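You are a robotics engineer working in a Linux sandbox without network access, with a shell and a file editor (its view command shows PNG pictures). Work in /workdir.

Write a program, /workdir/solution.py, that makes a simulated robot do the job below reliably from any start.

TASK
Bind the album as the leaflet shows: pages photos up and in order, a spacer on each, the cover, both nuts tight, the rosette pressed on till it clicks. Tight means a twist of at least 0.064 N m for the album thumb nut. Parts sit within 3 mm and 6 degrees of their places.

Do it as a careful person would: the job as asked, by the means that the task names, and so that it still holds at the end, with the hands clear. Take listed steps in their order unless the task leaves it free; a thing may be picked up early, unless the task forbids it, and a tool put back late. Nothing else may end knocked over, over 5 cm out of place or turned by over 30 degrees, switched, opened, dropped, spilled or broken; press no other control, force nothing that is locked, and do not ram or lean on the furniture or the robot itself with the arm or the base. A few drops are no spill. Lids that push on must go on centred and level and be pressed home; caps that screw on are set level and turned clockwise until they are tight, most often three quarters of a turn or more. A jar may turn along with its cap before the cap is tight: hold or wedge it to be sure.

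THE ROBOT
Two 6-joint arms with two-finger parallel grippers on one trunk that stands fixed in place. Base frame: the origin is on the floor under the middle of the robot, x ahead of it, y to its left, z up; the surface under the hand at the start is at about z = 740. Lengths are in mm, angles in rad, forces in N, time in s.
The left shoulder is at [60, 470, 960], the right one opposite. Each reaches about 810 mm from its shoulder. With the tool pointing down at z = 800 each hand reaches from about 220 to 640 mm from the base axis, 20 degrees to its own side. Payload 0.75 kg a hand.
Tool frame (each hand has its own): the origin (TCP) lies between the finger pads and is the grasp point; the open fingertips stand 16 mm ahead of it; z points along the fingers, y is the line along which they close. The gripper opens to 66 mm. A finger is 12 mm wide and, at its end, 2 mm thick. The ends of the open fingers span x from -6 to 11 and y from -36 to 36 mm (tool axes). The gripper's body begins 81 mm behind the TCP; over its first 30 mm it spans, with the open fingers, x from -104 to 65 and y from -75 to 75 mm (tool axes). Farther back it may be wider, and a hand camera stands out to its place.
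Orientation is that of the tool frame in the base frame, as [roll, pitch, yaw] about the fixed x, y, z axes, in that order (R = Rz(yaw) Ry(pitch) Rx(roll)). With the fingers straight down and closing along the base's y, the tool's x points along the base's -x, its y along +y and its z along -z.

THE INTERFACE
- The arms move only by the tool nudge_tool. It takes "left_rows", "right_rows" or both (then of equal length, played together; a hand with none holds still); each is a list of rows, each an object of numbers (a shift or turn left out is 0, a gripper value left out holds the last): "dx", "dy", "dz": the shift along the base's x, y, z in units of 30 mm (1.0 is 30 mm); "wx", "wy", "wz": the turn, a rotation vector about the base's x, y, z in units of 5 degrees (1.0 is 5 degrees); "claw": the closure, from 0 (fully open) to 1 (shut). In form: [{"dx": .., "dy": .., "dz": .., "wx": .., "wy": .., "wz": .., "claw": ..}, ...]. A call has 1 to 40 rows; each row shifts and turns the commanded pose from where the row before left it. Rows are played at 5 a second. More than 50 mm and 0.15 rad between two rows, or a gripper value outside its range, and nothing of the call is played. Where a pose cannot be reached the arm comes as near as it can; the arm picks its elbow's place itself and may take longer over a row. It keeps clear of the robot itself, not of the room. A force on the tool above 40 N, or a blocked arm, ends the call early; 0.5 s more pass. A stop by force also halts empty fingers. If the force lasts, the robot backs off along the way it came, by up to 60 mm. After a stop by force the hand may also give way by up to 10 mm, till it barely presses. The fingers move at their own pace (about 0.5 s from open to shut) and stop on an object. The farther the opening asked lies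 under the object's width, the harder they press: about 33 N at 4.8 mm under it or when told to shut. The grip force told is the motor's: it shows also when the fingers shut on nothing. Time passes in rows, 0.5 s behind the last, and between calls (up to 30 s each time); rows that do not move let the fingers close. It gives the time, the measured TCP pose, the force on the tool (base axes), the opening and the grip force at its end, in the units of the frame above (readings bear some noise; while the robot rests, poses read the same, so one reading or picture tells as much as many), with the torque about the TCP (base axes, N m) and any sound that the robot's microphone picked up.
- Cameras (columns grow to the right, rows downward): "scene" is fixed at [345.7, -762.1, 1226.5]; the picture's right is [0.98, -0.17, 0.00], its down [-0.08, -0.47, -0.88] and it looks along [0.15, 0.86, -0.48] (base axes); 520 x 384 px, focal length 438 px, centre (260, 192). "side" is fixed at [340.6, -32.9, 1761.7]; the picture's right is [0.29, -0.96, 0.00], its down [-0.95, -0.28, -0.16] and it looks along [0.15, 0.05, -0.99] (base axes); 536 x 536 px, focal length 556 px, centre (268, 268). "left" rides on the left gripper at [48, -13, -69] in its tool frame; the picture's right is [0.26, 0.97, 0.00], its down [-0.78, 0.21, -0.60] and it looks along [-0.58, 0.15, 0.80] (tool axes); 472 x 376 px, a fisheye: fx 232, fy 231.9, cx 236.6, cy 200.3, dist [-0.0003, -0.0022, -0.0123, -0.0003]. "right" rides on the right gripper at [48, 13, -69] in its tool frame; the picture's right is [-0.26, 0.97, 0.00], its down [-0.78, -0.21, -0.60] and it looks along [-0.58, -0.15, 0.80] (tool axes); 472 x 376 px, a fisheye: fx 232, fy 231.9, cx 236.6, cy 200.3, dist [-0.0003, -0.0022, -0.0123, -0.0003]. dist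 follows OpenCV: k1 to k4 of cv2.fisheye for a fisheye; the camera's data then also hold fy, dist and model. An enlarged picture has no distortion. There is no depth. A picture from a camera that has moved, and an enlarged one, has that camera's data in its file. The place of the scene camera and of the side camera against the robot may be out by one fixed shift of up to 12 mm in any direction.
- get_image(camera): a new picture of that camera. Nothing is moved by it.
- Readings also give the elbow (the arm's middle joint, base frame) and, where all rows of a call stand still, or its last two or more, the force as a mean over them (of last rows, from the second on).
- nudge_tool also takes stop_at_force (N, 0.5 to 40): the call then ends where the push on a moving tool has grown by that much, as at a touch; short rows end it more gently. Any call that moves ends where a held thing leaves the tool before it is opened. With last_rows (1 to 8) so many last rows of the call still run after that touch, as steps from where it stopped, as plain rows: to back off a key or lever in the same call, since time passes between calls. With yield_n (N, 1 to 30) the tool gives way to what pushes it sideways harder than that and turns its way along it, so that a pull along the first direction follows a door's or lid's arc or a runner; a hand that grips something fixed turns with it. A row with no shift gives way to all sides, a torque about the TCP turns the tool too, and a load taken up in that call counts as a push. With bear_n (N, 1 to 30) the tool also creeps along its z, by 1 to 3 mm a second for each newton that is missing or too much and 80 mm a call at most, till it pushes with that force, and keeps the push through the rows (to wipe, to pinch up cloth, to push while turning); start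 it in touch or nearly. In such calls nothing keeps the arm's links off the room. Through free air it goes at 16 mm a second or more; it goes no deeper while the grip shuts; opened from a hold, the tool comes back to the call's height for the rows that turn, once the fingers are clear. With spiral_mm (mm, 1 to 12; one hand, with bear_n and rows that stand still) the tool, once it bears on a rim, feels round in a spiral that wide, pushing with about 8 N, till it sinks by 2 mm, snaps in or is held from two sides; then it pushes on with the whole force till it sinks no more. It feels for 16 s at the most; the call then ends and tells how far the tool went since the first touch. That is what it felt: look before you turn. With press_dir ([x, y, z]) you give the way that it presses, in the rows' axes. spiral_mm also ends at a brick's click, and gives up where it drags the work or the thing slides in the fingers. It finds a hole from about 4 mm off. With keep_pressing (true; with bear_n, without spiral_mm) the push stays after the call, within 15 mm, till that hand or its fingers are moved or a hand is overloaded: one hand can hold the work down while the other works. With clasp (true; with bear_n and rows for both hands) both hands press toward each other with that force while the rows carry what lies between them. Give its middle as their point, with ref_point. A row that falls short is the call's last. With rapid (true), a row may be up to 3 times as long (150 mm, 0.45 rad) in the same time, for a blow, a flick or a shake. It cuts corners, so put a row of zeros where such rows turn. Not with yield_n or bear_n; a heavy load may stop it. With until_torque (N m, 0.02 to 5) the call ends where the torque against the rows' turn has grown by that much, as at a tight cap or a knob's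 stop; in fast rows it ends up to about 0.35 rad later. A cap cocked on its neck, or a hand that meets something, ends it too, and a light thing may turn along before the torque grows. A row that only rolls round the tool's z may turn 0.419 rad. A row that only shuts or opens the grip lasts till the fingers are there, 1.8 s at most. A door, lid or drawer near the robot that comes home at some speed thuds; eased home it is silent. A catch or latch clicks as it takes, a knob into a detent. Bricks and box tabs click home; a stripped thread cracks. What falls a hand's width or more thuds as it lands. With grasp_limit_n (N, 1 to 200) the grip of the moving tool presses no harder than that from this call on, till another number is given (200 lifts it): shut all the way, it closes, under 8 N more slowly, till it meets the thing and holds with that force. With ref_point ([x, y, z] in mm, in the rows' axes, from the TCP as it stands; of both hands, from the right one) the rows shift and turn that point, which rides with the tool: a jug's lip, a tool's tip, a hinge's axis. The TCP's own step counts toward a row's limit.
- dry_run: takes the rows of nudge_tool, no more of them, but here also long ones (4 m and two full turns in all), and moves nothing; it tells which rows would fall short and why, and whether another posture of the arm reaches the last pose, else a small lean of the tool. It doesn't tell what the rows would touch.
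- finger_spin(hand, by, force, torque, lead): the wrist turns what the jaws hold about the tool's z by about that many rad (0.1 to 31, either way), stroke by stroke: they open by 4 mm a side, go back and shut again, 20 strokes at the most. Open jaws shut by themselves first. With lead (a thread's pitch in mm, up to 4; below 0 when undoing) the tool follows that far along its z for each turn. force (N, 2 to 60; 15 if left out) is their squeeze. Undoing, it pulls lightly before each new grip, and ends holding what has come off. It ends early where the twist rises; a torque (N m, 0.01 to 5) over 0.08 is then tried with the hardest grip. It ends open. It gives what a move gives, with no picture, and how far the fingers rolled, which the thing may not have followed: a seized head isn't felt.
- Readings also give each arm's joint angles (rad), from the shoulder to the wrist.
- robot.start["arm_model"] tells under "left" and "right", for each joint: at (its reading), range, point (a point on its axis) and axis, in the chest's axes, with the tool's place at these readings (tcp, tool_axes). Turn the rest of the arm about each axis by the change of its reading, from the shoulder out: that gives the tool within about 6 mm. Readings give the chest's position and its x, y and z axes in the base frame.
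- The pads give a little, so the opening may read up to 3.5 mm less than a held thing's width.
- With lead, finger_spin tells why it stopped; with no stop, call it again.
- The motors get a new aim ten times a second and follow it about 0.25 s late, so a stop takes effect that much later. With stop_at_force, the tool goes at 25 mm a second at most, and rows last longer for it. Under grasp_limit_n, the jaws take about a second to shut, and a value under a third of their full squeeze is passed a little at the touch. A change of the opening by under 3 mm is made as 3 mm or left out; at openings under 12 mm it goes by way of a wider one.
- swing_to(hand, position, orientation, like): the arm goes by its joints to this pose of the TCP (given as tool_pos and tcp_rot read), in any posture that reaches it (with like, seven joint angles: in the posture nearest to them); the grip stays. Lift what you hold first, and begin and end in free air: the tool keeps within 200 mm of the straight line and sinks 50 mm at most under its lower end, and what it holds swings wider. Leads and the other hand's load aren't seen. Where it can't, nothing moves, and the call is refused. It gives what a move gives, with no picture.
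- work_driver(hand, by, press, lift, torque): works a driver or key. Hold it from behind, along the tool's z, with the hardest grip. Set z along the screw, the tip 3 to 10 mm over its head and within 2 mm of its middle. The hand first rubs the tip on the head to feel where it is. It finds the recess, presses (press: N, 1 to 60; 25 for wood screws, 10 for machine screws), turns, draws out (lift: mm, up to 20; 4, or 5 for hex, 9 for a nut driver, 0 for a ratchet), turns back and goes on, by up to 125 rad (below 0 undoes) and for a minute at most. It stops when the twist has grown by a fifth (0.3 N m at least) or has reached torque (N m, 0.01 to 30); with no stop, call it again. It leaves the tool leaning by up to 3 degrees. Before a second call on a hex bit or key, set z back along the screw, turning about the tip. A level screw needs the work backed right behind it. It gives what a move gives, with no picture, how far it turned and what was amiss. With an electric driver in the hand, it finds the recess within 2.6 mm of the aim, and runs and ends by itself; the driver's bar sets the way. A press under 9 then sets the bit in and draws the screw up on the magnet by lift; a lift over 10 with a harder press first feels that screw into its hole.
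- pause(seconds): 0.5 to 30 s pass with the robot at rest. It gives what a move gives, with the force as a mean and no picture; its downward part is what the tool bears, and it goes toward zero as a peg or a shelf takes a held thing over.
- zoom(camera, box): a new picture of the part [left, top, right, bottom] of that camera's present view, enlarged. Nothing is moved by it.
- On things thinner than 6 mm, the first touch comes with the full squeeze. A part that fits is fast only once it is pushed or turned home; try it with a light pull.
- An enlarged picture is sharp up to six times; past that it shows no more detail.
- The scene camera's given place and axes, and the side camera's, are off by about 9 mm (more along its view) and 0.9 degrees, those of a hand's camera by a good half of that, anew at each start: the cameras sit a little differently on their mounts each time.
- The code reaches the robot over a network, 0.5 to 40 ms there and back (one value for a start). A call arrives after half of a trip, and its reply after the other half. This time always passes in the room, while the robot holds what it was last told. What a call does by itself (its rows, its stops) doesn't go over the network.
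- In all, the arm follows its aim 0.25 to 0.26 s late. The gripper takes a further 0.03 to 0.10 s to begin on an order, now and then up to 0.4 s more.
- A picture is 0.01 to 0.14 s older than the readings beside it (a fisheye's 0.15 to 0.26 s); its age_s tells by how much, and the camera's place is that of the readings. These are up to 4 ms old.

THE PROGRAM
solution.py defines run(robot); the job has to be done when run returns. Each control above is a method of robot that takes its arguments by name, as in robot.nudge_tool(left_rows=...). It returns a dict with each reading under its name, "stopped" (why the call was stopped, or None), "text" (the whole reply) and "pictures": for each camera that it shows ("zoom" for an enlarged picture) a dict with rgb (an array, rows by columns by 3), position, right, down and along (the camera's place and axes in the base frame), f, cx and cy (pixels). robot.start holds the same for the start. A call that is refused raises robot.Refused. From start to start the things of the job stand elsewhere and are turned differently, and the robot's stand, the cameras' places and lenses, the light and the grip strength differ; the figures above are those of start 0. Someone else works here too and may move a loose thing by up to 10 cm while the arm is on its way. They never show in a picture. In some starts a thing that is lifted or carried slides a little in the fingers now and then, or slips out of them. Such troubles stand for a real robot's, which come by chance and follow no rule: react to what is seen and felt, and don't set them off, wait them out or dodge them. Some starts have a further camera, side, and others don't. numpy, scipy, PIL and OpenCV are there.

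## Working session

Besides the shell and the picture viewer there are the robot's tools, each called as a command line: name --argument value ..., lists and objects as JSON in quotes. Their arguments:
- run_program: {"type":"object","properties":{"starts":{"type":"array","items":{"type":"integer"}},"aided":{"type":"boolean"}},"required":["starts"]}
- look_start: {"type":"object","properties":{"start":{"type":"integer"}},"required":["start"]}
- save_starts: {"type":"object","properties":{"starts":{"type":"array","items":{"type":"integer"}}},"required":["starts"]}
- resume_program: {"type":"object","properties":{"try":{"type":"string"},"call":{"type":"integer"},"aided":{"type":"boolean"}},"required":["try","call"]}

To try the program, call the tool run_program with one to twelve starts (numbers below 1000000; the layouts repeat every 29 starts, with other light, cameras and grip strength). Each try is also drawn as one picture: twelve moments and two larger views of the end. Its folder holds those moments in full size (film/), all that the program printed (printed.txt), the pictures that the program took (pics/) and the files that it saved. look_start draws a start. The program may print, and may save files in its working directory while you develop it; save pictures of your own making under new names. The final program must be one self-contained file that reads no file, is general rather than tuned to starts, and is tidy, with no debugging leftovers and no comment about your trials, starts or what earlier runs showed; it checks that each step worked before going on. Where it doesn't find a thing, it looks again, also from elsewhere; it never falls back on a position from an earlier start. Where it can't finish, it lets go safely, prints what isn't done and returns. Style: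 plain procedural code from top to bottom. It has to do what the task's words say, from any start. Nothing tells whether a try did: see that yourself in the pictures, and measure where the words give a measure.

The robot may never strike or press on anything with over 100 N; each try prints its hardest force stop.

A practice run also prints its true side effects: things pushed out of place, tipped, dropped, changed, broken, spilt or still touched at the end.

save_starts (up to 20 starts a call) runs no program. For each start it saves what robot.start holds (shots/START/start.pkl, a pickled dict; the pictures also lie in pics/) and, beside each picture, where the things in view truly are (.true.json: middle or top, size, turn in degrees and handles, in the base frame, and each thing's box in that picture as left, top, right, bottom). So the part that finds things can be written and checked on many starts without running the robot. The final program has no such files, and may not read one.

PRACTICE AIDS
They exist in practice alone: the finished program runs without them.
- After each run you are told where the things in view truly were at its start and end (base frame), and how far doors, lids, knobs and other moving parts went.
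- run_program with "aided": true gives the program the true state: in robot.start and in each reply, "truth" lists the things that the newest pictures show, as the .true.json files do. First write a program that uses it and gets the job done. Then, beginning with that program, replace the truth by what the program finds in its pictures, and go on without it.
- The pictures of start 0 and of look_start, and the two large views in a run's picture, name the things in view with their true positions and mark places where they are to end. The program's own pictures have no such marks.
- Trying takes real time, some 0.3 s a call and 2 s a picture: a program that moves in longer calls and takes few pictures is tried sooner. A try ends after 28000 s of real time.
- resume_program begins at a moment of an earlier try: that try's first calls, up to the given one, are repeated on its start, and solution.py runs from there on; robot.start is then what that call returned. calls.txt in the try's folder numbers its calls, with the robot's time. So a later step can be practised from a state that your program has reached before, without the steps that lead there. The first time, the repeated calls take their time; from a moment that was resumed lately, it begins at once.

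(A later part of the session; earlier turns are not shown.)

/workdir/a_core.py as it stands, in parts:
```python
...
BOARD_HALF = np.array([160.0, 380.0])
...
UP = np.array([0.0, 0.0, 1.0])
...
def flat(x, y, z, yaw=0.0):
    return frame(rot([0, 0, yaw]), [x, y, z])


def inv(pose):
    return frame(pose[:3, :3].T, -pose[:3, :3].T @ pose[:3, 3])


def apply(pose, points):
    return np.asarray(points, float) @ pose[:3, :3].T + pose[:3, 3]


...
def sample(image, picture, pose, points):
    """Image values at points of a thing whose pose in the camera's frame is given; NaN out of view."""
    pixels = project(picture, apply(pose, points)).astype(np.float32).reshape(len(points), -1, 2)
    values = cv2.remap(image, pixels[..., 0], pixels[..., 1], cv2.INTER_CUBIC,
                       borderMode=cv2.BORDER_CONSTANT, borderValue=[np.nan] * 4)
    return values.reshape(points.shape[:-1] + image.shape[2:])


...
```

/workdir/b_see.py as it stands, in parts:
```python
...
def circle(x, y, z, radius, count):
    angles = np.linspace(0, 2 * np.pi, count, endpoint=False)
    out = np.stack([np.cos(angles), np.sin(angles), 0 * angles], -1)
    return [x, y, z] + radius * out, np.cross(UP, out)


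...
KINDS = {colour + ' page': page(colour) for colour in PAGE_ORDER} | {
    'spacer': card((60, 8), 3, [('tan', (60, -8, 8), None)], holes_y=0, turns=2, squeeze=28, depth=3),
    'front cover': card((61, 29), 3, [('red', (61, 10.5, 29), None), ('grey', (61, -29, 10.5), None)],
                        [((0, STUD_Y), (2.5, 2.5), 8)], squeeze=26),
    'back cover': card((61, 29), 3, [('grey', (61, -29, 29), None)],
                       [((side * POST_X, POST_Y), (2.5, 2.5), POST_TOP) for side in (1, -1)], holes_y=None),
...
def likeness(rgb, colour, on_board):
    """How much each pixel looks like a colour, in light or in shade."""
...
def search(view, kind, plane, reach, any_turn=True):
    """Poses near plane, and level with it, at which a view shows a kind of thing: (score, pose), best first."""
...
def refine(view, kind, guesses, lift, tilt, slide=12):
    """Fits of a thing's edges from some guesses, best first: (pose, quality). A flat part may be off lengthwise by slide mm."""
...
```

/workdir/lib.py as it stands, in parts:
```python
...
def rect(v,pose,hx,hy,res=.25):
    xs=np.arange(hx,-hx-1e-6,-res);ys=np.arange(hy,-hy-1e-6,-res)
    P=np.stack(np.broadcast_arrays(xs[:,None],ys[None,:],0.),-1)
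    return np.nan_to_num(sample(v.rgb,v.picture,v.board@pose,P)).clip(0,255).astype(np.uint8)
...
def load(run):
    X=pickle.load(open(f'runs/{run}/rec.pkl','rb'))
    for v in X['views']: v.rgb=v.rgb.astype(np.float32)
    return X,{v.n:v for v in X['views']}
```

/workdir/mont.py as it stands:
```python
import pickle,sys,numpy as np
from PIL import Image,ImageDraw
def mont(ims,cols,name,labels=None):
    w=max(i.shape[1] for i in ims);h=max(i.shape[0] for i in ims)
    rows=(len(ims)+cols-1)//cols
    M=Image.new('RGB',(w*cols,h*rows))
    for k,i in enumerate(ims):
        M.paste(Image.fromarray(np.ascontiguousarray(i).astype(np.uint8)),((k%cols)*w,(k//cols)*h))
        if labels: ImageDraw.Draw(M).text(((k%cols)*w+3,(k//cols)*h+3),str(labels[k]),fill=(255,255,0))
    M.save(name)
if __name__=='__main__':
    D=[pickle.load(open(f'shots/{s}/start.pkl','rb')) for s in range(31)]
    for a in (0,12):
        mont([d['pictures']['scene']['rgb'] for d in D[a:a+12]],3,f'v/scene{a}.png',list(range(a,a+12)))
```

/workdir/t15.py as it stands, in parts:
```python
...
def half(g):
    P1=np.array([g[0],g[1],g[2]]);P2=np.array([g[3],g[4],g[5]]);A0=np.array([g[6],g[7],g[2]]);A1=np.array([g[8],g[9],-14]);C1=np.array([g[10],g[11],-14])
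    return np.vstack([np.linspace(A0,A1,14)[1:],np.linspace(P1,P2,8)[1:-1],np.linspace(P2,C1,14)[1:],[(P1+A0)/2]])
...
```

View /workdir/v/a.png

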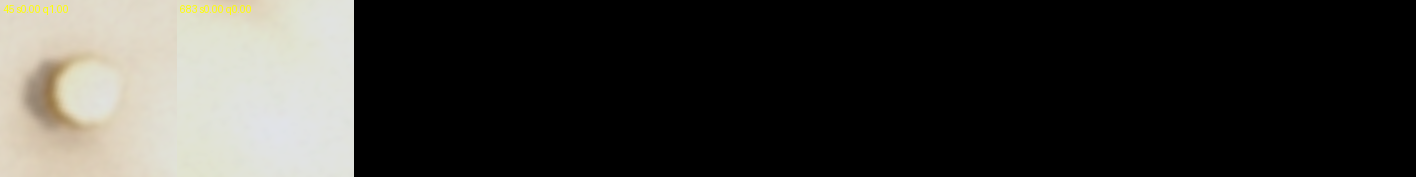

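```bash
cd /workdir && cat > t91.py <<'E'
from lib import *
X,V=load('037_start3')
rec=X['rec']
ims=[];lab=[]
for n,v in V.items():
    if 660<n or 20<n<55:
        T=rec[n-1][2].get('truth',[])
        eye=inv(v.board)[:3,3]
        if eye[1]<-100:
            print(n,v.locked,eye.round(),[(t['name'][-5:],t['centre']) for t in T if 'nut' in t['name'] or 'board' in t['name']])
            ims.append(v.picture['rgb']);lab.append(str(n))
mont(ims,4,'v/a.png',lab)
E
python3 t91.py
```

```text
36 True [-192. -308.  242.] [('b nut', [598.0, -347.0, 752.0]), ('b nut', [332.0, -427.0, 746.0]), ('board', [560.0, 0.0, 746.0])]
39 True [ -22. -298.  241.] [('b nut', [598.0, -347.0, 752.0]), ('b nut', [332.0, -427.0, 746.0]), ('board', [560.0, 0.0, 746.0])]
42 True [-270. -139.  243.] [('b nut', [598.0, -347.0, 752.0]), ('b nut', [332.0, -427.0, 746.0]), ('board', [560.0, 0.0, 746.0])]
45 True [-244. -357.  243.] [('b nut', [598.0, -347.0, 752.0]), ('b nut', [332.0, -427.0, 746.0]), ('board', [560.0, 0.0, 746.0])]
674 True [-190. -265.  232.] [('b nut', [510.0, 19.0, 783.0]), ('b nut', [332.0, -427.0, 746.0]), ('board', [525.0, -1.0, 746.0])]
677 True [ -19. -255.  230.] [('b nut', [510.0, 19.0, 783.0]), ('b nut', [332.0, -427.0, 746.0]), ('board', [525.0, -1.0, 746.0])]
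683 True [-241. -314.  233.] [('b nut', [510.0, 19.0, 783.0]), ('b nut', [332.0, -427.0, 746.0]), ('board', [525.0, -1.0, 746.0])]
709 True [-155. -303.  212.] [('b nut', [510.0, 19.0, 783.0]), ('b nut', [332.0, -427.0, 746.0]), ('board', [525.0, -1.0, 746.0])]
712 True [  16. -295.  213.] [('b nut', [510.0, 19.0, 783.0]), ('b nut', [332.0, -427.0, 746.0]), ('board', [525.0, -1.0, 746.0])]
715 True [-232. -135.  215.] [('b nut', [510.0, 19.0, 783.0]), ('b nut', [332.0, -427.0, 746.0]), ('board', [525.0, -1.0, 746.0])]
718 True [-206. -354.  213.] [('b nut', [510.0, 19.0, 783.0]), ('b nut', [332.0, -427.0, 746.0]), ('board', [525.0, -1.0, 746.0])]
```

View /workdir/v/a.png

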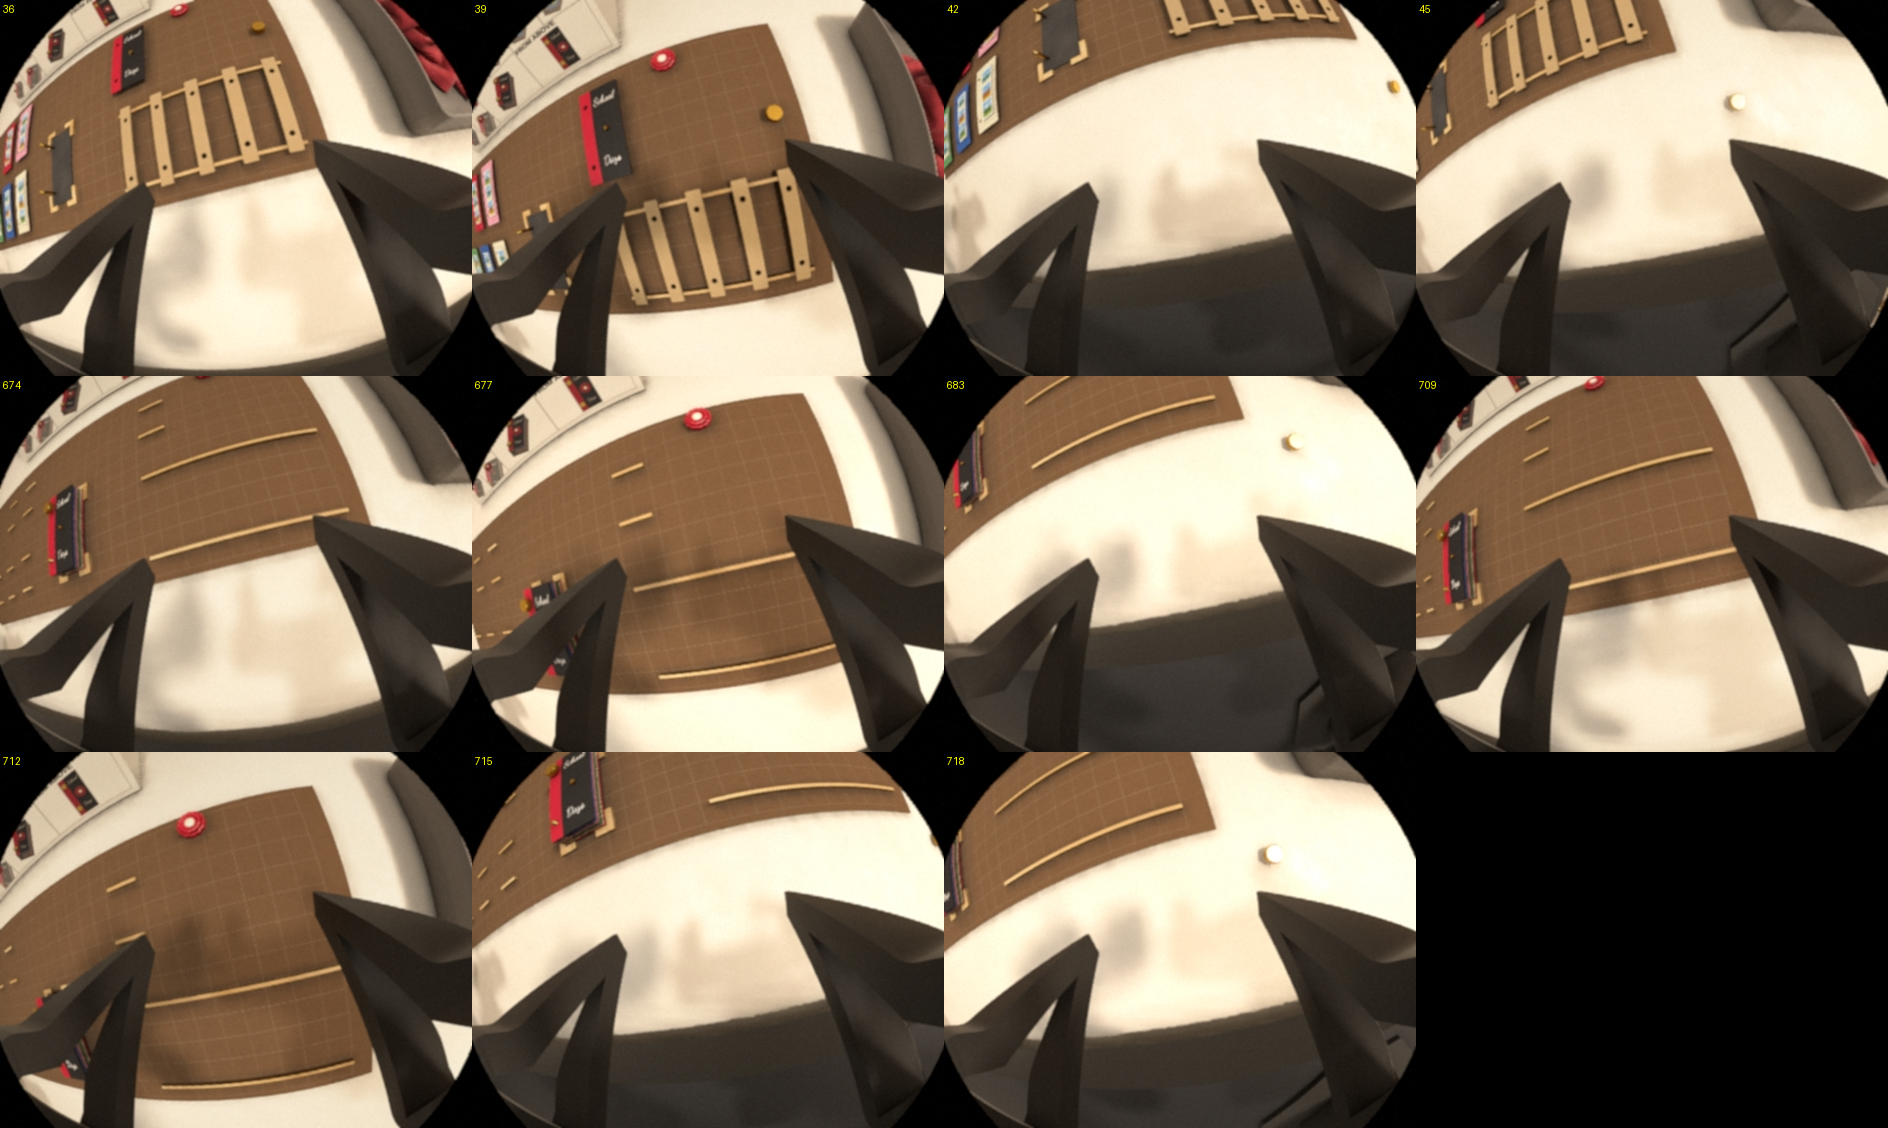

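```bash
cd /workdir && cat > t92.py <<'E'
import pickle,sys,numpy as np
for run in sys.argv[1:]:
    rec=pickle.load(open('runs/%s/rec.pkl'%run,'rb'))['rec']
    S=sorted(pickle.load(open('runs/%s/states.pkl'%run,'rb')))
    last=None;out=[]
    for i,(k,kw,r) in enumerate(rec):
        for t in r.get('truth',[]):
            if 'board' in t['name']:
                c=np.array(t['centre'][:2]+[t['yaw']])
                if last is None or abs(c-last).max()>=3: out.append('%d:%s'%(i+1,c.astype(int).tolist()));last=c
    print(run,S[-5:],' '.join(out))
E
python3 t92.py 037_start{0,3,5,8,13,23,27,6,9}
```

```text
037_start0 [341, 366, 543, 719, 749] 1:[560, 50, -90] 643:[557, 51, -90] 694:[554, 52, -90]
037_start3 [308, 329, 354, 379, 611] 1:[560, 0, -90] 426:[557, 0, -90] 445:[554, 0, -90] 479:[551, 0, -90] 500:[548, 0, -90] 511:[545, 0, -90] 526:[542, 0, -90] 544:[539, 0, -90] 557:[536, 0, -90] 568:[533, 0, -90] 583:[530, 0, -90] 596:[527, -1, -90]
037_start5 [472, 498, 756, 934, 987] 1:[610, 0, -90] 903:[607, 2, -90]
037_start8 [387, 423, 580, 769, 799] 1:[560, 100, -90] 518:[557, 101, -90] 548:[554, 102, -90] 569:[551, 104, -90] 669:[548, 105, -90] 719:[556, 101, -89] 758:[553, 102, -89]
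037_start13 [388, 413, 615, 1051, 1147] 1:[560, -50, -90] 940:[557, -49, -90] 971:[554, -52, -90] 991:[551, -54, -89] 1017:[548, -57, -89] 1031:[545, -59, -89] 1045:[543, -62, -89]
037_start23 [258, 279, 304, 332, 526] 1:[560, 0, -90] 433:[557, 2, -90] 487:[554, 3, -90] 522:[551, 5, -90]
037_start27 [451, 476, 655, 810, 862] 1:[560, 50, -90] 732:[557, 52, -90] 757:[554, 53, -90] 792:[551, 54, -90] 804:[548, 56, -90]
037_start6 [241, 278, 299, 335, 381] 1:[560, 50, -90]
037_start9 [63, 100, 122, 235, 257] 1:[560, 50, -90]
```

```bash
cd /workdir && sed -n '/CHECKPOINT stack_up front/,/CHECKPOINT screw_on/p' runs/037_start3/printed.txt | cut -c1-170 | head -90
```

```text
CHECKPOINT stack_up front cover call 379 real 1456
  plan nut 17.3 right [39, 0, 0, -2.5] -15.0 None hind 0.0
  sight nut 1.0 [ 0.5  0.8 -2.5 14.3  2.3  0. ]
  pick nut [  0.8  -1.    0.9  -5.8   9.1 -11.8] [-0.1  0.3  0.  -5.9 13.7 -5.9] 17.1
  locate right 321 0.93 0.11 [-1.1  4.1 -0.2  7.6 10.7 -0.6]
  hold 1.0 [ 1.2  0.2  0.   0.1 -0.3  0. ] 17.1
  post 0.93 [-0.2  0.   0. ] 12
  above [ 0.  -2.7  5.5 -8.9  4.9 -3.1]
  above [-1.   0.9 10.4  2.9 -1.2  6.6]
  hold 1.0 [ 0.  -0.   0.   0.3 -0.6  0. ] 17.1
  hold 1.0 [-0.   0.   0.   0.9 -1.1  0. ] 17.1
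  in [ 0.2  0.2 -2.3  2.   1.9 -3.1]
  started [ 0.11  1.19 -3.92] [546  21 788] -174 0 | [506   1 765] -90 0 |
  nut 1.0 [0.7 1. ] 35.9 [-549.2    1. ] [546  20 788] -174 0 | [506   0 765] -90 0 |
   shut [ 1.  -2.2 -2.4] 16.9  turn 32.0 [ 0.4  1.5 -1. ] -0.04 969.1 [545  21 788] 154 1 | [505   1 765] -90 1 |
   shut [ 0.5 -0.5 -1.6] 16.9  turn 34.0 [-0.4  0.4 -1.2] -0.08 976.1 [544  20 788] 121 0 | [504   0 765] -90 0 |
   shut [-0.1 -1.  -0.6] 16.9  turn 33.0 [-0.4  0.1 -1.3] -0.09 982.9 [544  20 788] 90 0 | [504   0 765] -90 0 |
   shut [-0.8 -0.5 -0.2] 17.1  turn 33.0 [-0.5  1.8 -1.5] -0.05 989.7 [544  21 788] 57 1 | [504   1 765] -90 1 |
   shut [-0.7 -0.3 -0.5] 17.1  turn 32.0 [-0.9  1.9 -0.6] -0.07 996.6 [544  21 788] 26 1 | [504   1 765] -90 1 |
   shut [-0.8  1.  -0.2] 17.1  turn 33.0 [-1.4  1.2 -1. ] -0.07 1003.2 [544  22 788] -6 2 | [504   1 766] -90 2 |
   shut [-0.6 -0.3 -0.8] 17.2  turn 33.0 [-1.1  1.3 -0.6] -0.03 1010.0 [544  22 788] -38 2 | [504   1 766] -90 2 |
   shut [-0.6 -0.1 -0.3] 17.1  turn 33.0 [-1.   1.6 -0.4] -0.08 1016.8 [544  22 788] -70 2 | [504   1 766] -90 2 |
  nut 1.0 [-0.1  0.1] 35.3 [-547.1    1. ] [544  21 788] -70 0 | [504   1 765] -90 0 |
   shut [ 1.7 -0.8  0.7] 17.1  turn 33.0 [ 0.7  0.6 -1.1] -0.1 1025.6 [543  21 788] -103 0 | [503   1 765] -90 0 |
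   shut [ 1.   0.2 -0.2] 16.9  turn 32.0 [ 0.3  0.3 -0.5] -0.11 1032.4 [543  20 787] -138 0 | [503   0 765] -90 0 |
   shut [-0.2 -0.1 -0.1] 16.9  turn 33.0 [-0.1  0.8 -0.8] -0.12 1039.3 [542  20 787] -172 0 | [502   0 765] -90 0 |
   shut [-0.3  0.8  0.4] 16.8  turn 33.0 [-0.2  1.2 -1.5] -0.05 1046.1 [542  21 787] 156 1 | [502   1 765] -90 1 |
   shut [-0.1  0.1 -0.4] 16.9  turn 33.0 [-0.4  0.8 -0.8] -0.11 1052.9 [542  21 787] 124 1 | [502   1 765] -90 0 |
   shut [-0.3  1.1  0.6] 16.9  turn 32.0 [-0.3  1.1 -0.5] -0.03 1059.7 [543  22 788] 93 2 | [502   1 766] -90 2 |
   shut [ 0.2 -0.  -0.4] 16.9  turn 32.0 [-0.8  1.  -0.6] 0.02 1066.3 [542  21 787] 62 1 | [502   1 765] -90 1 |
   shut [ 0.1  0.  -0.1] 16.9  turn 32.0 [-0.5  1.2 -0.9] -0.1 1073.2 [542  21 787] 31 1 | [502   1 765] -90 1 |
  nut 1.0 [0.1 0.1] 34.8 [-545.5    1.9] [542  21 787] 31 0 | [502   1 765] -90 0 |
   shut [ 1.2 -1.7  1.1] 17.1  turn 32.0 [ 0.4 -0.  -1.1] -0.09 1080.8 [541  19 787] 0 0 | [501  -1 765] -90 0 |
   shut [ 0.4 -0.2 -0.5] 17.1  turn 33.0 [-0.7  0.4 -0.9] -0.02 1086.0 [540  20 787] -34 0 | [500   0 765] -90 0 |
   shut [-0.4 -0.2 -0.1] 17.1  turn 33.0 [-0.9  0.6 -1.2] -0.1 1091.3 [540  20 787] -68 0 | [500   0 765] -90 0 |
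   shut [-0.2 -0.1 -0.7] 17.1  turn 32.0 [-1.3  1.2 -0.6] -0.1 1096.7 [539  21 787] -102 1 | [499   1 765] -90 1 |
   shut [-0.8 -0.1 -0.5] 17.1  turn 33.0 [-1.3  1.3 -0.8] -0.06 1102.4 [539  21 787] -135 1 | [499   0 765] -90 1 |
   shut [-1.2  0.6 -0.3] 17.1  turn 33.0 [-1.1  1.8 -0.5] -0.02 1107.8 [540  22 787] -168 2 | [500   1 766] -90 2 |
   shut [-0.4 -0.2 -0.1] 16.9  turn 33.0 [-0.9  1.4 -0.6] -0.01 1113.2 [540  21 787] 160 1 | [500   1 766] -90 1 |
   shut [-0.4 -0.1  0.2] 16.8  turn 33.0 [-1.   1.3 -0.6] -0.07 1118.6 [540  21 787] 128 1 | [500   1 766] -90 1 |
  nut 1.0 [-0.1 -0.3] 34.0 [-543.     2.1] [539  21 786] 128 0 | [499   0 765] -90 0 |
   shut [ 1.5 -1.   0.4] 16.9  turn 34.0 [ 1.   0.4 -0.9] -0.18 1125.8 [539  20 786] 94 0 | [499   0 765] -90 0 |
   shut [0.7 0.3 0.8] 16.9  turn 33.0 [ 0.   0.5 -1. ] -0.1 1131.2 [538  20 786] 62 0 | [498   0 765] -90 0 |
   shut [0.5 0.  0.2] 16.9  turn 33.0 [ 0.1  0.1 -1.6] -0.1 1136.9 [538  20 786] 31 0 | [498   0 765] -90 0 |
   shut [-0.2 -0.2 -0. ] 16.9  turn 32.0 [-0.1  0.3 -1.3] -0.05 1142.1 [537  20 786] 1 0 | [497   0 765] -90 0 |
   shut [-0.1 -0.8 -0.7] 17.1  turn 33.0 [-0.5  0.8 -0.9] -0.1 1147.3 [537  20 786] -31 0 | [497   0 765] -90 0 |
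   shut [-0.2 -0.2 -0. ] 17.1  turn 33.0 [-0.6  1.  -0.8] -0.09 1152.6 [537  21 786] -63 1 | [497   0 765] -90 1 |
   shut [-0.8  1.1  0. ] 17.1  turn 33.0 [-0.6  1.2 -0.7] -0.06 1158.0 [538  21 786] -95 1 | [497   1 766] -90 1 |
   shut [-1.   0.1 -0.4] 17.2  turn 33.0 [-0.4  1.  -0.6] -0.05 1163.4 [538  21 786] -127 1 | [497   1 765] -90 1 |
  nut 1.0 [-0.1  0.1] 33.6 [-540.8    3.5] [537  21 786] -127 0 | [497   0 765] -90 0 |
   shut [ 1.6 -1.1 -0.2] 17.1  turn 33.0 [ 1.2  0.2 -0.8] -0.09 1170.8 [537  20 786] -160 0 | [497   0 765] -90 0 |
   shut [ 0.9 -0.4 -0.4] 16.9  turn 33.0 [ 0.1  0.6 -1. ] -0.05 1176.2 [536  21 786] 161 0 | [496   0 765] -90 0 |
   shut [ 0.5 -0.3  0.3] 16.9  turn 33.0 [-0.3  0.7 -0.8] -0.15 1181.8 [535  20 786] 128 0 | [496   0 765] -90 0 |
   shut [-0.2  0.7  0.8] 16.8  turn 32.0 [-0.6  0.7 -1.1] -0.12 1187.2 [535  20 786] 96 0 | [495   0 765] -90 0 |
   shut [-0.3  0.7 -0.1] 16.8  turn 33.0 [-1.3  0.9 -1.2] -0.12 1192.6 [535  20 786] 63 0 | [495   0 765] -90 0 |
   shut [-0.6  0.2 -0.7] 16.9  turn 33.0 [-1.1  1.  -0.3] -0.05 1197.9 [535  21 785] 32 1 | [495   0 765] -90 1 |
   shut [-1.2  0.7 -0.5] 17.1  turn 33.0 [-1.2  0.9 -0.4] -0.03 1203.5 [535  21 785] 0 1 | [495   1 765] -90 1 |
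   shut [-0.6  0.1  0.9] 17.1  turn 33.0 [-1.3  1.1 -1. ] -0.09 1209.2 [535  21 786] -32 1 | [495   1 766] -90 1 |
  nut 1.0 [0.  0.1] 33.2 [-538.4    3.9] [535  21 785] -32 0 | [495   0 765] -90 0 |
   shut [ 1.8 -1.6 -0.6] 17.1  turn 33.0 [ 0.9  0.5 -0.6] -0.07 1216.5 [534  20 785] -64 0 | [494   0 765] -90 0 |
   shut [ 1.5 -0.1  1.3] 17.1  turn 33.0 [ 0.4  0.3 -1.8] -0.18 1222.0 [533  20 785] -97 0 | [494  -1 765] -90 0 |
   shut [ 0.1 -0.1 -0. ] 17.2  turn 32.0 [-0.6  0.5 -0.9] -0.09 1227.3 [532  20 785] -129 0 | [492   0 765] -90 0 |
   shut [ 0.1 -0.3  0.3] 17.1  turn 33.0 [-0.9  0.5 -1.3] -0.09 1232.7 [532  20 785] -165 0 | [492   0 765] -90 0 |
   shut [ 0.1 -0.2 -0.2] 16.9  turn 33.0 [-1.2  1.4 -0.6] -0.07 1238.3 [532  21 785] 159 1 | [492   1 765] -90 1 |
  nut 1.0 [-0.1 -0.3] 32.5 [-536.1    3.1] [532  21 785] 159 0 | [492   0 765] -90 0 |
  tight? 4.09 0.67 33.2 -0.017 [ 3. -1. -3. -4.  1.  2.] [ 4. -4.  0.]
   shut [ 0.4 -0.7 -1.1] 16.8  turn 33.0 [-0.1  0.7 -1. ] -0.19 1245.8 [531  21 785] 126 0 | [491   0 765] -90 0 |
   shut [-0.3  0.1 -0.1] 16.8  turn 32.0 [-0.6  0.8 -0.9] -0.1 1251.7 [530  20 785] 94 0 | [490   0 765] -90 0 |
   shut [-0.3 -0.5 -0.8] 16.9  turn 33.0 [-0.6  1.1 -0.9] -0.05 1257.1 [530  21 785] 62 1 | [490   1 765] -90 1 |
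   shut [-0.5  0.4 -0.4] 16.9  turn 33.0 [-1.   1.5 -0.6] -0.03 1262.7 [530  22 785] 32 2 | [490   1 766] -90 2 |
  nut 1.0 [0.  0.2] 32.4 [-533.8    3.2] [530  21 785] 32 0 | [490   0 765] -90 0 |
  tight? 4.45 0.88 32.5 -0.009 [ 3. -2. -3. -5. -0.  6.] [ 4. -4.  0.]
   shut [ 0.9 -0.5  0.2] 16.9  turn 33.0 [ 0.4  0.2 -0.9] -0.08 1270.2 [529  20 785] 1 0 | [489   0 765] -90 0 |
   shut [0.5 0.5 0.6] 17.1  turn 33.0 [-0.7  0.4 -0.8] -0.08 1275.6 [528  21 784] -30 0 | [488   0 765] -90 0 |
   shut [-0.3 -0.9 -0.3] 17.1  turn 32.0 [-0.9  1.5 -0.4] -0.02 1281.0 [528  21 785] -62 1 | [488   1 765] -90 1 |
   shut [-0.3  0.7 -0.6] 17.1  turn 33.0 [-1.3  1.  -0.7] -0.06 1286.7 [527  21 784] -93 1 | [487   1 765] -90 1 |
  nut 1.0 [ 0.  -0.1] 32.2 [-531.5    1.7] [527  21 784] -93 0 | [487   0 765] -90 0 |
  tight? 4.81 0.8 32.4 -0.009 [ 3. -5.  4. -1. -5.  2.] [ 4. -4.  0.]
   shut [ 0.5 -1.4  0.5] 17.1  turn 32.0 [-0.3  0.3 -0.9] -0.1 1294.1 [526  20 784] -125 0 | [486   0 765] -90 0 |
   shut [-0.   1.   0.3] 17.1  turn 33.0 [-1.1  0.4 -1.2] -0.15 1299.9 [526  20 784] -159 0 | [486   0 765] -90 0 |
   shut [-0.4 -0.8  0. ] 17.1  turn 32.0 [-0.8  1.4 -0.5] -0.04 1305.3 [525  21 784] 168 0 | [485   1 765] -90 0 |
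   shut [-0.1 -0.2  0.1] 17.1  turn 32.0 [-1.1  1.5 -0.6] -0.07 1311.0 [525  21 784] 135 1 | [485   1 765] -90 1 |
  nut 1.0 [-0.   0.1] 32.2 [-529.7   -0.3] [525  21 784] 135 0 | [485   1 765] -90 0 |
  tight? 5.17 0.51 32.2 -0.004 [ 3.  1. -7. -3.  2.  2.] [ 4. -4.  0.]
   shut [ 0.5 -0.4 -0.6] 16.9  turn 33.0 [-1.1  1.1 -1.1] -0.08 1318.8 [524  21 784] 101 0 | [484   1 765] -90 0 |
   shut [-0.3 -0.7  0.5] 16.9  turn 33.0 [-1.3  1.8 -1.2] -0.02 1324.5 [524  21 784] 68 1 | [484   1 765] -90 1 |
   shut [-0.5  0.9  0.3] 16.8  turn 32.0 [-1.7  1.3 -1.2] -0.03 1330.1 [524  21 784] 36 1 | [484   1 765] -90 1 |
   shut [-0.2  1.2  0.1] 16.9  turn 32.0 [-1.8  1.9 -0.6] -0.07 1336.0 [524  22 784] 4 2 | [484   1 766] -90 2 |
  nut 1.0 [ 0.2 -0.1] 31.6 [-527.3    0.8] [523  21 784] 4 0 | [483   1 765] -90 0 |
  tight? 5.53 0.71 32.2 0.011 [ 3. -2. -0. -4. -3.  3.] [ 4. -4.  0.]
```

```bash
cd /workdir && python3 t71.py 037_start3 2>&1 | head -3; cat t71.py
```

```text
Traceback (most recent call last):
  File "/workdir/t71.py", line 3, in <module>
    run=sys.argv[1]; t0=float(sys.argv[2]); t1=float(sys.argv[3])
import pickle, sys, numpy as np
np.set_printoptions(suppress=True, linewidth=220, precision=2)
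run=sys.argv[1]; t0=float(sys.argv[2]); t1=float(sys.argv[3])
D=pickle.load(open('runs/%s/rec.pkl'%run,'rb'))
for i,(k,kw,r) in enumerate(D['rec']):
    c=r.get('clock')
    if c is None or not t0<=c<=t1: continue
    h='left' if 'left_rows' in kw or kw.get('hand')=='left' else 'right'
    rows=kw.get(h+'_rows')
    s=''
    if rows:
        A=np.array([[x.get(n,0) for n in ('dx','dy','dz','wx','wy','wz')] for x in rows])*[30,30,30,5,5,5]
        s='%d rows sum %s'%(len(A),A.sum(0))
    print(i+1,k,c,h,s,{a:b for a,b in kw.items() if 'rows' not in a and a not in('position','like','orientation')})
    if k in('nudge_tool','swing_to'):
        print('     pos',r[h+'_tool_pos'],'rot',r[h+'_tcp_rot'],'F',r[h+'_force'],'T',r[h+'_torque'],'q',r[h+'_joint angles'],r['stopped'])
        print('     ',[l for l in r['text'].split('\n') if l and not l.startswith(('left_','right_','chest','clock','truth','stops so'))])
```

```bash
cd /workdir && cp a_core.py a_core_v37.py; cp b_see.py b_see_v37.py; cp c_plan.py c_plan_v37.py; cp d_work.py d_work_v37.py; cat > t93.py <<'E'
from lib import *
def ring_share(view, pose, radii, height, colour, glare=False):
    points = np.array([circle(0, 0, height, radius, 32)[0] for radius in radii])
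    rgb = sample(view.rgb, view.picture, view.board @ pose, points)
    return (likeness(rgb, colour, np.bool_(glare)) > 0.3).sum() / (np.isfinite(rgb[..., 0]).sum() + 1)
out=[]
for run in sys.argv[1:]:
    for v in pickle.load(open('ds/%s.pkl'%run,'rb')):
        if v.tip[2,3]<80 and v.n%3: continue
        v.rgb=v.rgb.astype(np.float32)
        eye=inv(v.board)[:3,3]
        for name in ('nut','rosette'):
            kind=KINDS[name]; R=kind.half[0]
            for h in (0,32):
                for score,pose in search(v,kind,flat(*eye[:2],h),330):
                    if score<0.33: continue
                    pose,q=refine(v,kind,[pose],3,.03)[0]
                    if q<0.8: continue
                    top=apply(pose,kind.thick*UP); ray=top-eye
                    D=[(np.linalg.norm(np.cross(p+[0,0,kind.thick-6]-eye,ray))/np.linalg.norm(ray),p[2],t) for n,p,t in v.truth if n==name]+[(99,-99,0)]
                    d,zt,tilt=min(D)
                    ob=(abs(pose[:2,3])<BOARD_HALF-12).all()
                    if name=='nut': f=[ring_share(v,pose,(2,4,6),11.5,'brass',True),ring_share(v,pose,(13,15),11.5,'brass',ob),ring_share(v,pose,(13,15),11.5,'brass',False)]
                    else: f=[ring_share(v,pose,(9,11,13),6,'red'),ring_share(v,pose,(19,21),6,'red'),ring_share(v,pose,(1,2.5),11.5,'red'),ring_share(v,pose,(1,2.5),11.5,'brass',True)]
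                    out.append(dict(run=run,n=v.n,name=name,h=h,score=score,q=q,d=d,tilt=tilt,zt=zt,f=f,dist=np.linalg.norm(ray),ob=np.degrees(np.arccos(-ray[2]/np.linalg.norm(ray))),p=pose[:3,3],img=rect(v,pose@flat(0,0,kind.thick),26,26,.8)))
    print(run,len(out),flush=True)
pickle.dump(out,open('ds/g_%s.pkl'%sys.argv[1],'wb'))
E
(timeout 550 python3 t93.py start3 start0 start13 start23 &  timeout 550 python3 t93.py start27 start5 start6 start8 start9; wait)
```

```text
start27 321
start3 287
start0 523
start5 698
start6 911
start13 1132
start8 1207
start9 1567
start23 1536
```

```bash
cd /workdir && cat > t94.py <<'E'
from lib import *
F=pickle.load(open('ds/g_start3.pkl','rb'))+pickle.load(open('ds/g_start27.pkl','rb'))
for name in ('nut','rosette'):
    P=[f for f in F if f['name']==name and f['d']<4 and abs(f['zt']-6-f['h'])<12 and f['tilt']<20]
    N=[f for f in F if f['name']==name and f['d']>14]
    print(name,len(P),len(N))
    for lo,hi in((0,15),(15,30),(30,45),(45,90)):
      for tag,S in(('pos',P),('neg',N)):
        S=[f for f in S if lo<f['ob']<=hi]
        if S: print(lo,tag,len(S),'score',np.percentile([f['score'] for f in S],[1,10,50,90,99]),' '.join('%s'%(np.percentile([f['f'][k] for f in S],[1,10,50,90,99])) for k in range(len(S[0]['f']))))
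    tests=[(i,o) for i in (.5,.6,.7,.8) for o in (.1,.15,.2,.3,.45)]
    for i,o in tests:
        ok=lambda f:f['f'][0]>i and f['f'][1]<o and (name=='nut' or f['f'][2]<.3)
        print(i,o,'pos<30 %.3f pos<45 %.3f'%(np.mean([ok(f) for f in P if f['ob']<30]),np.mean([ok(f) for f in P if 30<f['ob']<45])),'false',sum(ok(f) for f in N),'false q93',sum(ok(f) and f['q']>.93 and f['score']>.4 for f in N),'h0',sum(ok(f) and f['q']>.93 and f['score']>.4 and f['h']==0 for f in N), 'all',sum(f['q']>.93 and f['score']>.4 and f['h']==0 for f in N))
E
python3 t94.py
```

```text
nut 344 918
0 pos 76 score [0.37 0.51 0.83 0.95 0.98] [0.88 0.99 0.99 0.99 0.99] [0.   0.   0.   0.   0.03] [0.   0.   0.   0.   0.02]
0 neg 63 score [0.33 0.35 0.41 0.57 0.81] [0.4  0.48 0.7  0.89 0.98] [0.   0.03 0.14 0.3  0.42] [0.   0.   0.06 0.11 0.19]
15 pos 77 score [0.5  0.68 0.86 0.96 0.99] [0.93 0.99 0.99 0.99 0.99] [0.   0.   0.   0.02 0.03] [0. 0. 0. 0. 0.]
15 neg 213 score [0.33 0.35 0.42 0.51 0.61] [0.35 0.46 0.65 0.88 0.99] [0.   0.03 0.14 0.28 0.44] [0.   0.   0.05 0.11 0.24]
30 pos 106 score [0.39 0.55 0.8  0.89 0.94] [0.86 0.94 0.99 0.99 0.99] [0.   0.   0.   0.02 0.08] [0.   0.   0.   0.   0.06]
30 neg 260 score [0.33 0.35 0.42 0.52 0.58] [0.32 0.46 0.65 0.86 0.99] [0.   0.02 0.11 0.23 0.39] [0.   0.   0.05 0.11 0.25]
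45 pos 85 score [0.34 0.4  0.68 0.88 0.92] [0.82 0.89 0.99 0.99 0.99] [0.   0.   0.   0.02 0.1 ] [0.   0.   0.   0.02 0.1 ]
45 neg 382 score [0.33 0.35 0.43 0.55 0.63] [0.3  0.49 0.68 0.84 0.99] [0.   0.   0.09 0.23 0.38] [0.   0.   0.03 0.11 0.22]
0.5 0.1 pos<30 1.000 pos<45 1.000 false 336 false q93 178 h0 138 all 339
0.5 0.15 pos<30 1.000 pos<45 1.000 false 483 false q93 260 h0 211 all 339
0.5 0.2 pos<30 1.000 pos<45 1.000 false 599 false q93 311 h0 257 all 339
0.5 0.3 pos<30 1.000 pos<45 1.000 false 730 false q93 370 h0 311 all 339
0.5 0.45 pos<30 1.000 pos<45 1.000 false 773 false q93 379 h0 319 all 339
0.6 0.1 pos<30 1.000 pos<45 1.000 false 219 false q93 128 h0 118 all 339
0.6 0.15 pos<30 1.000 pos<45 1.000 false 326 false q93 188 h0 177 all 339
0.6 0.2 pos<30 1.000 pos<45 1.000 false 413 false q93 226 h0 214 all 339
0.6 0.3 pos<30 1.000 pos<45 1.000 false 530 false q93 277 h0 263 all 339
0.6 0.45 pos<30 1.000 pos<45 1.000 false 570 false q93 285 h0 271 all 339
0.7 0.1 pos<30 1.000 pos<45 1.000 false 125 false q93 80 h0 75 all 339
0.7 0.15 pos<30 1.000 pos<45 1.000 false 195 false q93 126 h0 120 all 339
0.7 0.2 pos<30 1.000 pos<45 1.000 false 254 false q93 153 h0 146 all 339
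0.7 0.3 pos<30 1.000 pos<45 1.000 false 356 false q93 197 h0 188 all 339
0.7 0.45 pos<30 1.000 pos<45 1.000 false 391 false q93 205 h0 196 all 339
0.8 0.1 pos<30 1.000 pos<45 1.000 false 32 false q93 17 h0 15 all 339
0.8 0.15 pos<30 1.000 pos<45 1.000 false 56 false q93 34 h0 31 all 339
0.8 0.2 pos<30 1.000 pos<45 1.000 false 74 false q93 41 h0 38 all 339
0.8 0.3 pos<30 1.000 pos<45 1.000 false 128 false q93 65 h0 61 all 339
0.8 0.45 pos<30 1.000 pos<45 1.000 false 158 false q93 73 h0 69 all 339
rosette 52 1416
0 pos 6 score [0.35 0.48 0.68 0.71 0.71] [0.92 0.94 0.99 0.99 0.99] [0.   0.   0.   0.16 0.2 ] [0. 0. 0. 0. 0.] [0.02 0.04 0.18 0.98 0.98]
0 neg 97 score [0.33 0.34 0.4  0.51 0.6 ] [0.28 0.39 0.6  0.8  0.84] [0.   0.   0.15 0.28 0.37] [0.8  0.91 0.98 0.98 0.98] [0. 0. 0. 0. 0.]
15 pos 1 score [0.69 0.69 0.69 0.69 0.69] [0.91 0.91 0.91 0.91 0.91] [0. 0. 0. 0. 0.] [0. 0. 0. 0. 0.] [0.51 0.51 0.51 0.51 0.51]
15 neg 203 score [0.33 0.34 0.39 0.54 0.59] [0.22 0.48 0.64 0.82 0.9 ] [0.   0.05 0.18 0.32 0.4 ] [0.65 0.91 0.98 0.98 0.98] [0. 0. 0. 0. 0.]
30 pos 13 score [0.54 0.54 0.57 0.63 0.64] [0.74 0.81 0.86 0.92 0.92] [0. 0. 0. 0. 0.] [0. 0. 0. 0. 0.] [0.   0.   0.12 0.97 0.98]
30 neg 295 score [0.33 0.35 0.45 0.53 0.65] [0.38 0.52 0.63 0.79 0.89] [0.   0.12 0.17 0.29 0.37] [0.59 0.82 0.98 0.98 0.98] [0. 0. 0. 0. 0.]
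45 pos 32 score [0.38 0.43 0.49 0.6  0.67] [0.31 0.38 0.68 0.76 0.78] [0.   0.   0.02 0.12 0.13] [0.   0.   0.   0.06 0.17] [0.   0.   0.   0.77 0.85]
45 neg 821 score [0.34 0.36 0.47 0.56 0.59] [0.44 0.55 0.7  0.85 0.91] [0.   0.12 0.17 0.31 0.38] [0.06 0.72 0.98 0.98 0.98] [0. 0. 0. 0. 0.]
0.5 0.1 pos<30 0.714 pos<45 1.000 false 6 false q93 1 h0 0 all 401
0.5 0.15 pos<30 0.857 pos<45 1.000 false 21 false q93 14 h0 0 all 401
0.5 0.2 pos<30 0.857 pos<45 1.000 false 22 false q93 15 h0 0 all 401
0.5 0.3 pos<30 1.000 pos<45 1.000 false 22 false q93 15 h0 0 all 401
0.5 0.45 pos<30 1.000 pos<45 1.000 false 23 false q93 15 h0 0 all 401
0.6 0.1 pos<30 0.714 pos<45 1.000 false 6 false q93 1 h0 0 all 401
0.6 0.15 pos<30 0.857 pos<45 1.000 false 6 false q93 1 h0 0 all 401
0.6 0.2 pos<30 0.857 pos<45 1.000 false 6 false q93 1 h0 0 all 401
0.6 0.3 pos<30 1.000 pos<45 1.000 false 6 false q93 1 h0 0 all 401
0.6 0.45 pos<30 1.000 pos<45 1.000 false 7 false q93 1 h0 0 all 401
0.7 0.1 pos<30 0.714 pos<45 1.000 false 2 false q93 0 h0 0 all 401
0.7 0.15 pos<30 0.857 pos<45 1.000 false 2 false q93 0 h0 0 all 401
0.7 0.2 pos<30 0.857 pos<45 1.000 false 2 false q93 0 h0 0 all 401
0.7 0.3 pos<30 1.000 pos<45 1.000 false 2 false q93 0 h0 0 all 401
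0.7 0.45 pos<30 1.000 pos<45 1.000 false 3 false q93 0 h0 0 all 401
0.8 0.1 pos<30 0.714 pos<45 0.923 false 2 false q93 0 h0 0 all 401
0.8 0.15 pos<30 0.857 pos<45 0.923 false 2 false q93 0 h0 0 all 401
0.8 0.2 pos<30 0.857 pos<45 0.923 false 2 false q93 0 h0 0 all 401
0.8 0.3 pos<30 1.000 pos<45 0.923 false 2 false q93 0 h0 0 all 401
0.8 0.45 pos<30 1.000 pos<45 0.923 false 3 false q93 0 h0 0 all 401
```

```bash
cd /workdir && cat > t95.py <<'E'
from lib import *
F=pickle.load(open('ds/g_start3.pkl','rb'))+pickle.load(open('ds/g_start27.pkl','rb'))
name='nut'
P=[f for f in F if f['name']==name and f['d']<4 and abs(f['zt']-6-f['h'])<12 and f['tilt']<20]
N=[f for f in F if f['name']==name and f['d']>14]
for t in (.7,.75,.78,.8,.85,.9):
    ok=lambda f:f['f'][0]-f['f'][1]>t
    print(t,'pos %.3f'%np.mean([ok(f) for f in P if f['ob']<50]),'false',sum(ok(f) for f in N),sum(ok(f) and f['q']>.93 and f['score']>.4 for f in N))
A=[f for f in N if f['f'][0]-f['f'][1]>.78]
B=sorted(P,key=lambda f:f['f'][0]-f['f'][1])[:14]
R=[f for f in F if f['name']=='rosette' and f['d']>14 and f['f'][0]>.6 and f['f'][1]<.45 and f['f'][2]<.3]
S=A+B+R
mont([cv2.resize(f['img'],(120,120)) for f in S],14,'v/a.png',['%s %d q%.2f'%('F' if f['d']>14 else 'T',f['ob'],f['q']) for f in S])
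for f in A: print(f['run'],f['n'],f['h'],round(f['score'],2),round(f['q'],2),f['p'].round(),np.round(f['f'],2))
E
python3 t95.py
```

```text
0.7 pos 1.000 false 96 55
0.75 pos 1.000 false 44 20
0.78 pos 0.997 false 26 10
0.8 pos 0.997 false 19 5
0.85 pos 0.990 false 17 5
0.9 pos 0.953 false 13 5
start3 93 0 0.49 0.97 [ 36. 146.  -0.] [0.85 0.05 0.03]
start13 75 0 0.75 0.83 [-79.   1.   2.] [0.98 0.11 0.  ]
start23 33 0 0.41 0.91 [-155. -371.    0.] [0.99 0.06 0.06]
start23 63 0 0.51 1.0 [ 37. 149.  -0.] [0.78 0.   0.  ]
start23 543 0 0.91 1.0 [-88. -17.   2.] [0.99 0.   0.  ]
start23 543 0 0.9 1.0 [-3. 59.  4.] [0.99 0.   0.  ]
start23 543 32 0.79 1.0 [-15.  45.  31.] [0.99 0.   0.  ]
start27 165 0 0.41 1.0 [ 35. 146.  -0.] [0.86 0.06 0.04]
start27 237 0 0.53 0.97 [ 36. 146.  -0.] [0.84 0.05 0.03]
start27 570 0 0.64 0.92 [-155. -164.   -1.] [0.78 0.   0.  ]
start5 85 0 0.68 0.88 [-71. -12.   1.] [0.89 0.05 0.  ]
start5 93 0 0.34 0.89 [-29. 131.   0.] [0.89 0.06 0.  ]
start5 159 0 0.51 1.0 [ 38. 148.  -1.] [0.81 0.03 0.02]
start5 537 0 0.58 0.83 [-156. -182.   -0.] [0.99 0.   0.  ]
start5 624 0 0.6 0.83 [-156. -181.   -0.] [0.99 0.   0.  ]
start5 657 0 0.58 0.88 [-156. -183.   -1.] [0.99 0.   0.  ]
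start5 690 0 0.63 0.83 [-156. -183.   -1.] [0.99 0.   0.  ]
start5 756 0 0.58 0.83 [-156. -182.   -1.] [0.93 0.   0.  ]
start5 946 0 0.55 1.0 [305. 104.   0.] [0.97 0.07 0.07]
start5 946 32 0.49 1.0 [264. 124.  33.] [0.99 0.   0.  ]
start8 142 0 0.54 0.83 [-134. -371.   -2.] [0.99 0.   0.  ]
start8 465 0 0.49 0.88 [-157. -153.   -2.] [0.78 0.   0.  ]
start9 347 0 0.57 0.88 [ -79. -377.   -1.] [0.89 0.   0.  ]
start9 360 0 0.43 0.83 [-154. -373.   -1.] [0.97 0.   0.  ]
start9 382 0 0.58 0.88 [-112. -373.   -1.] [0.94 0.06 0.06]
start9 417 0 0.61 0.88 [ -75. -374.   -0.] [0.9 0.  0. ]
```

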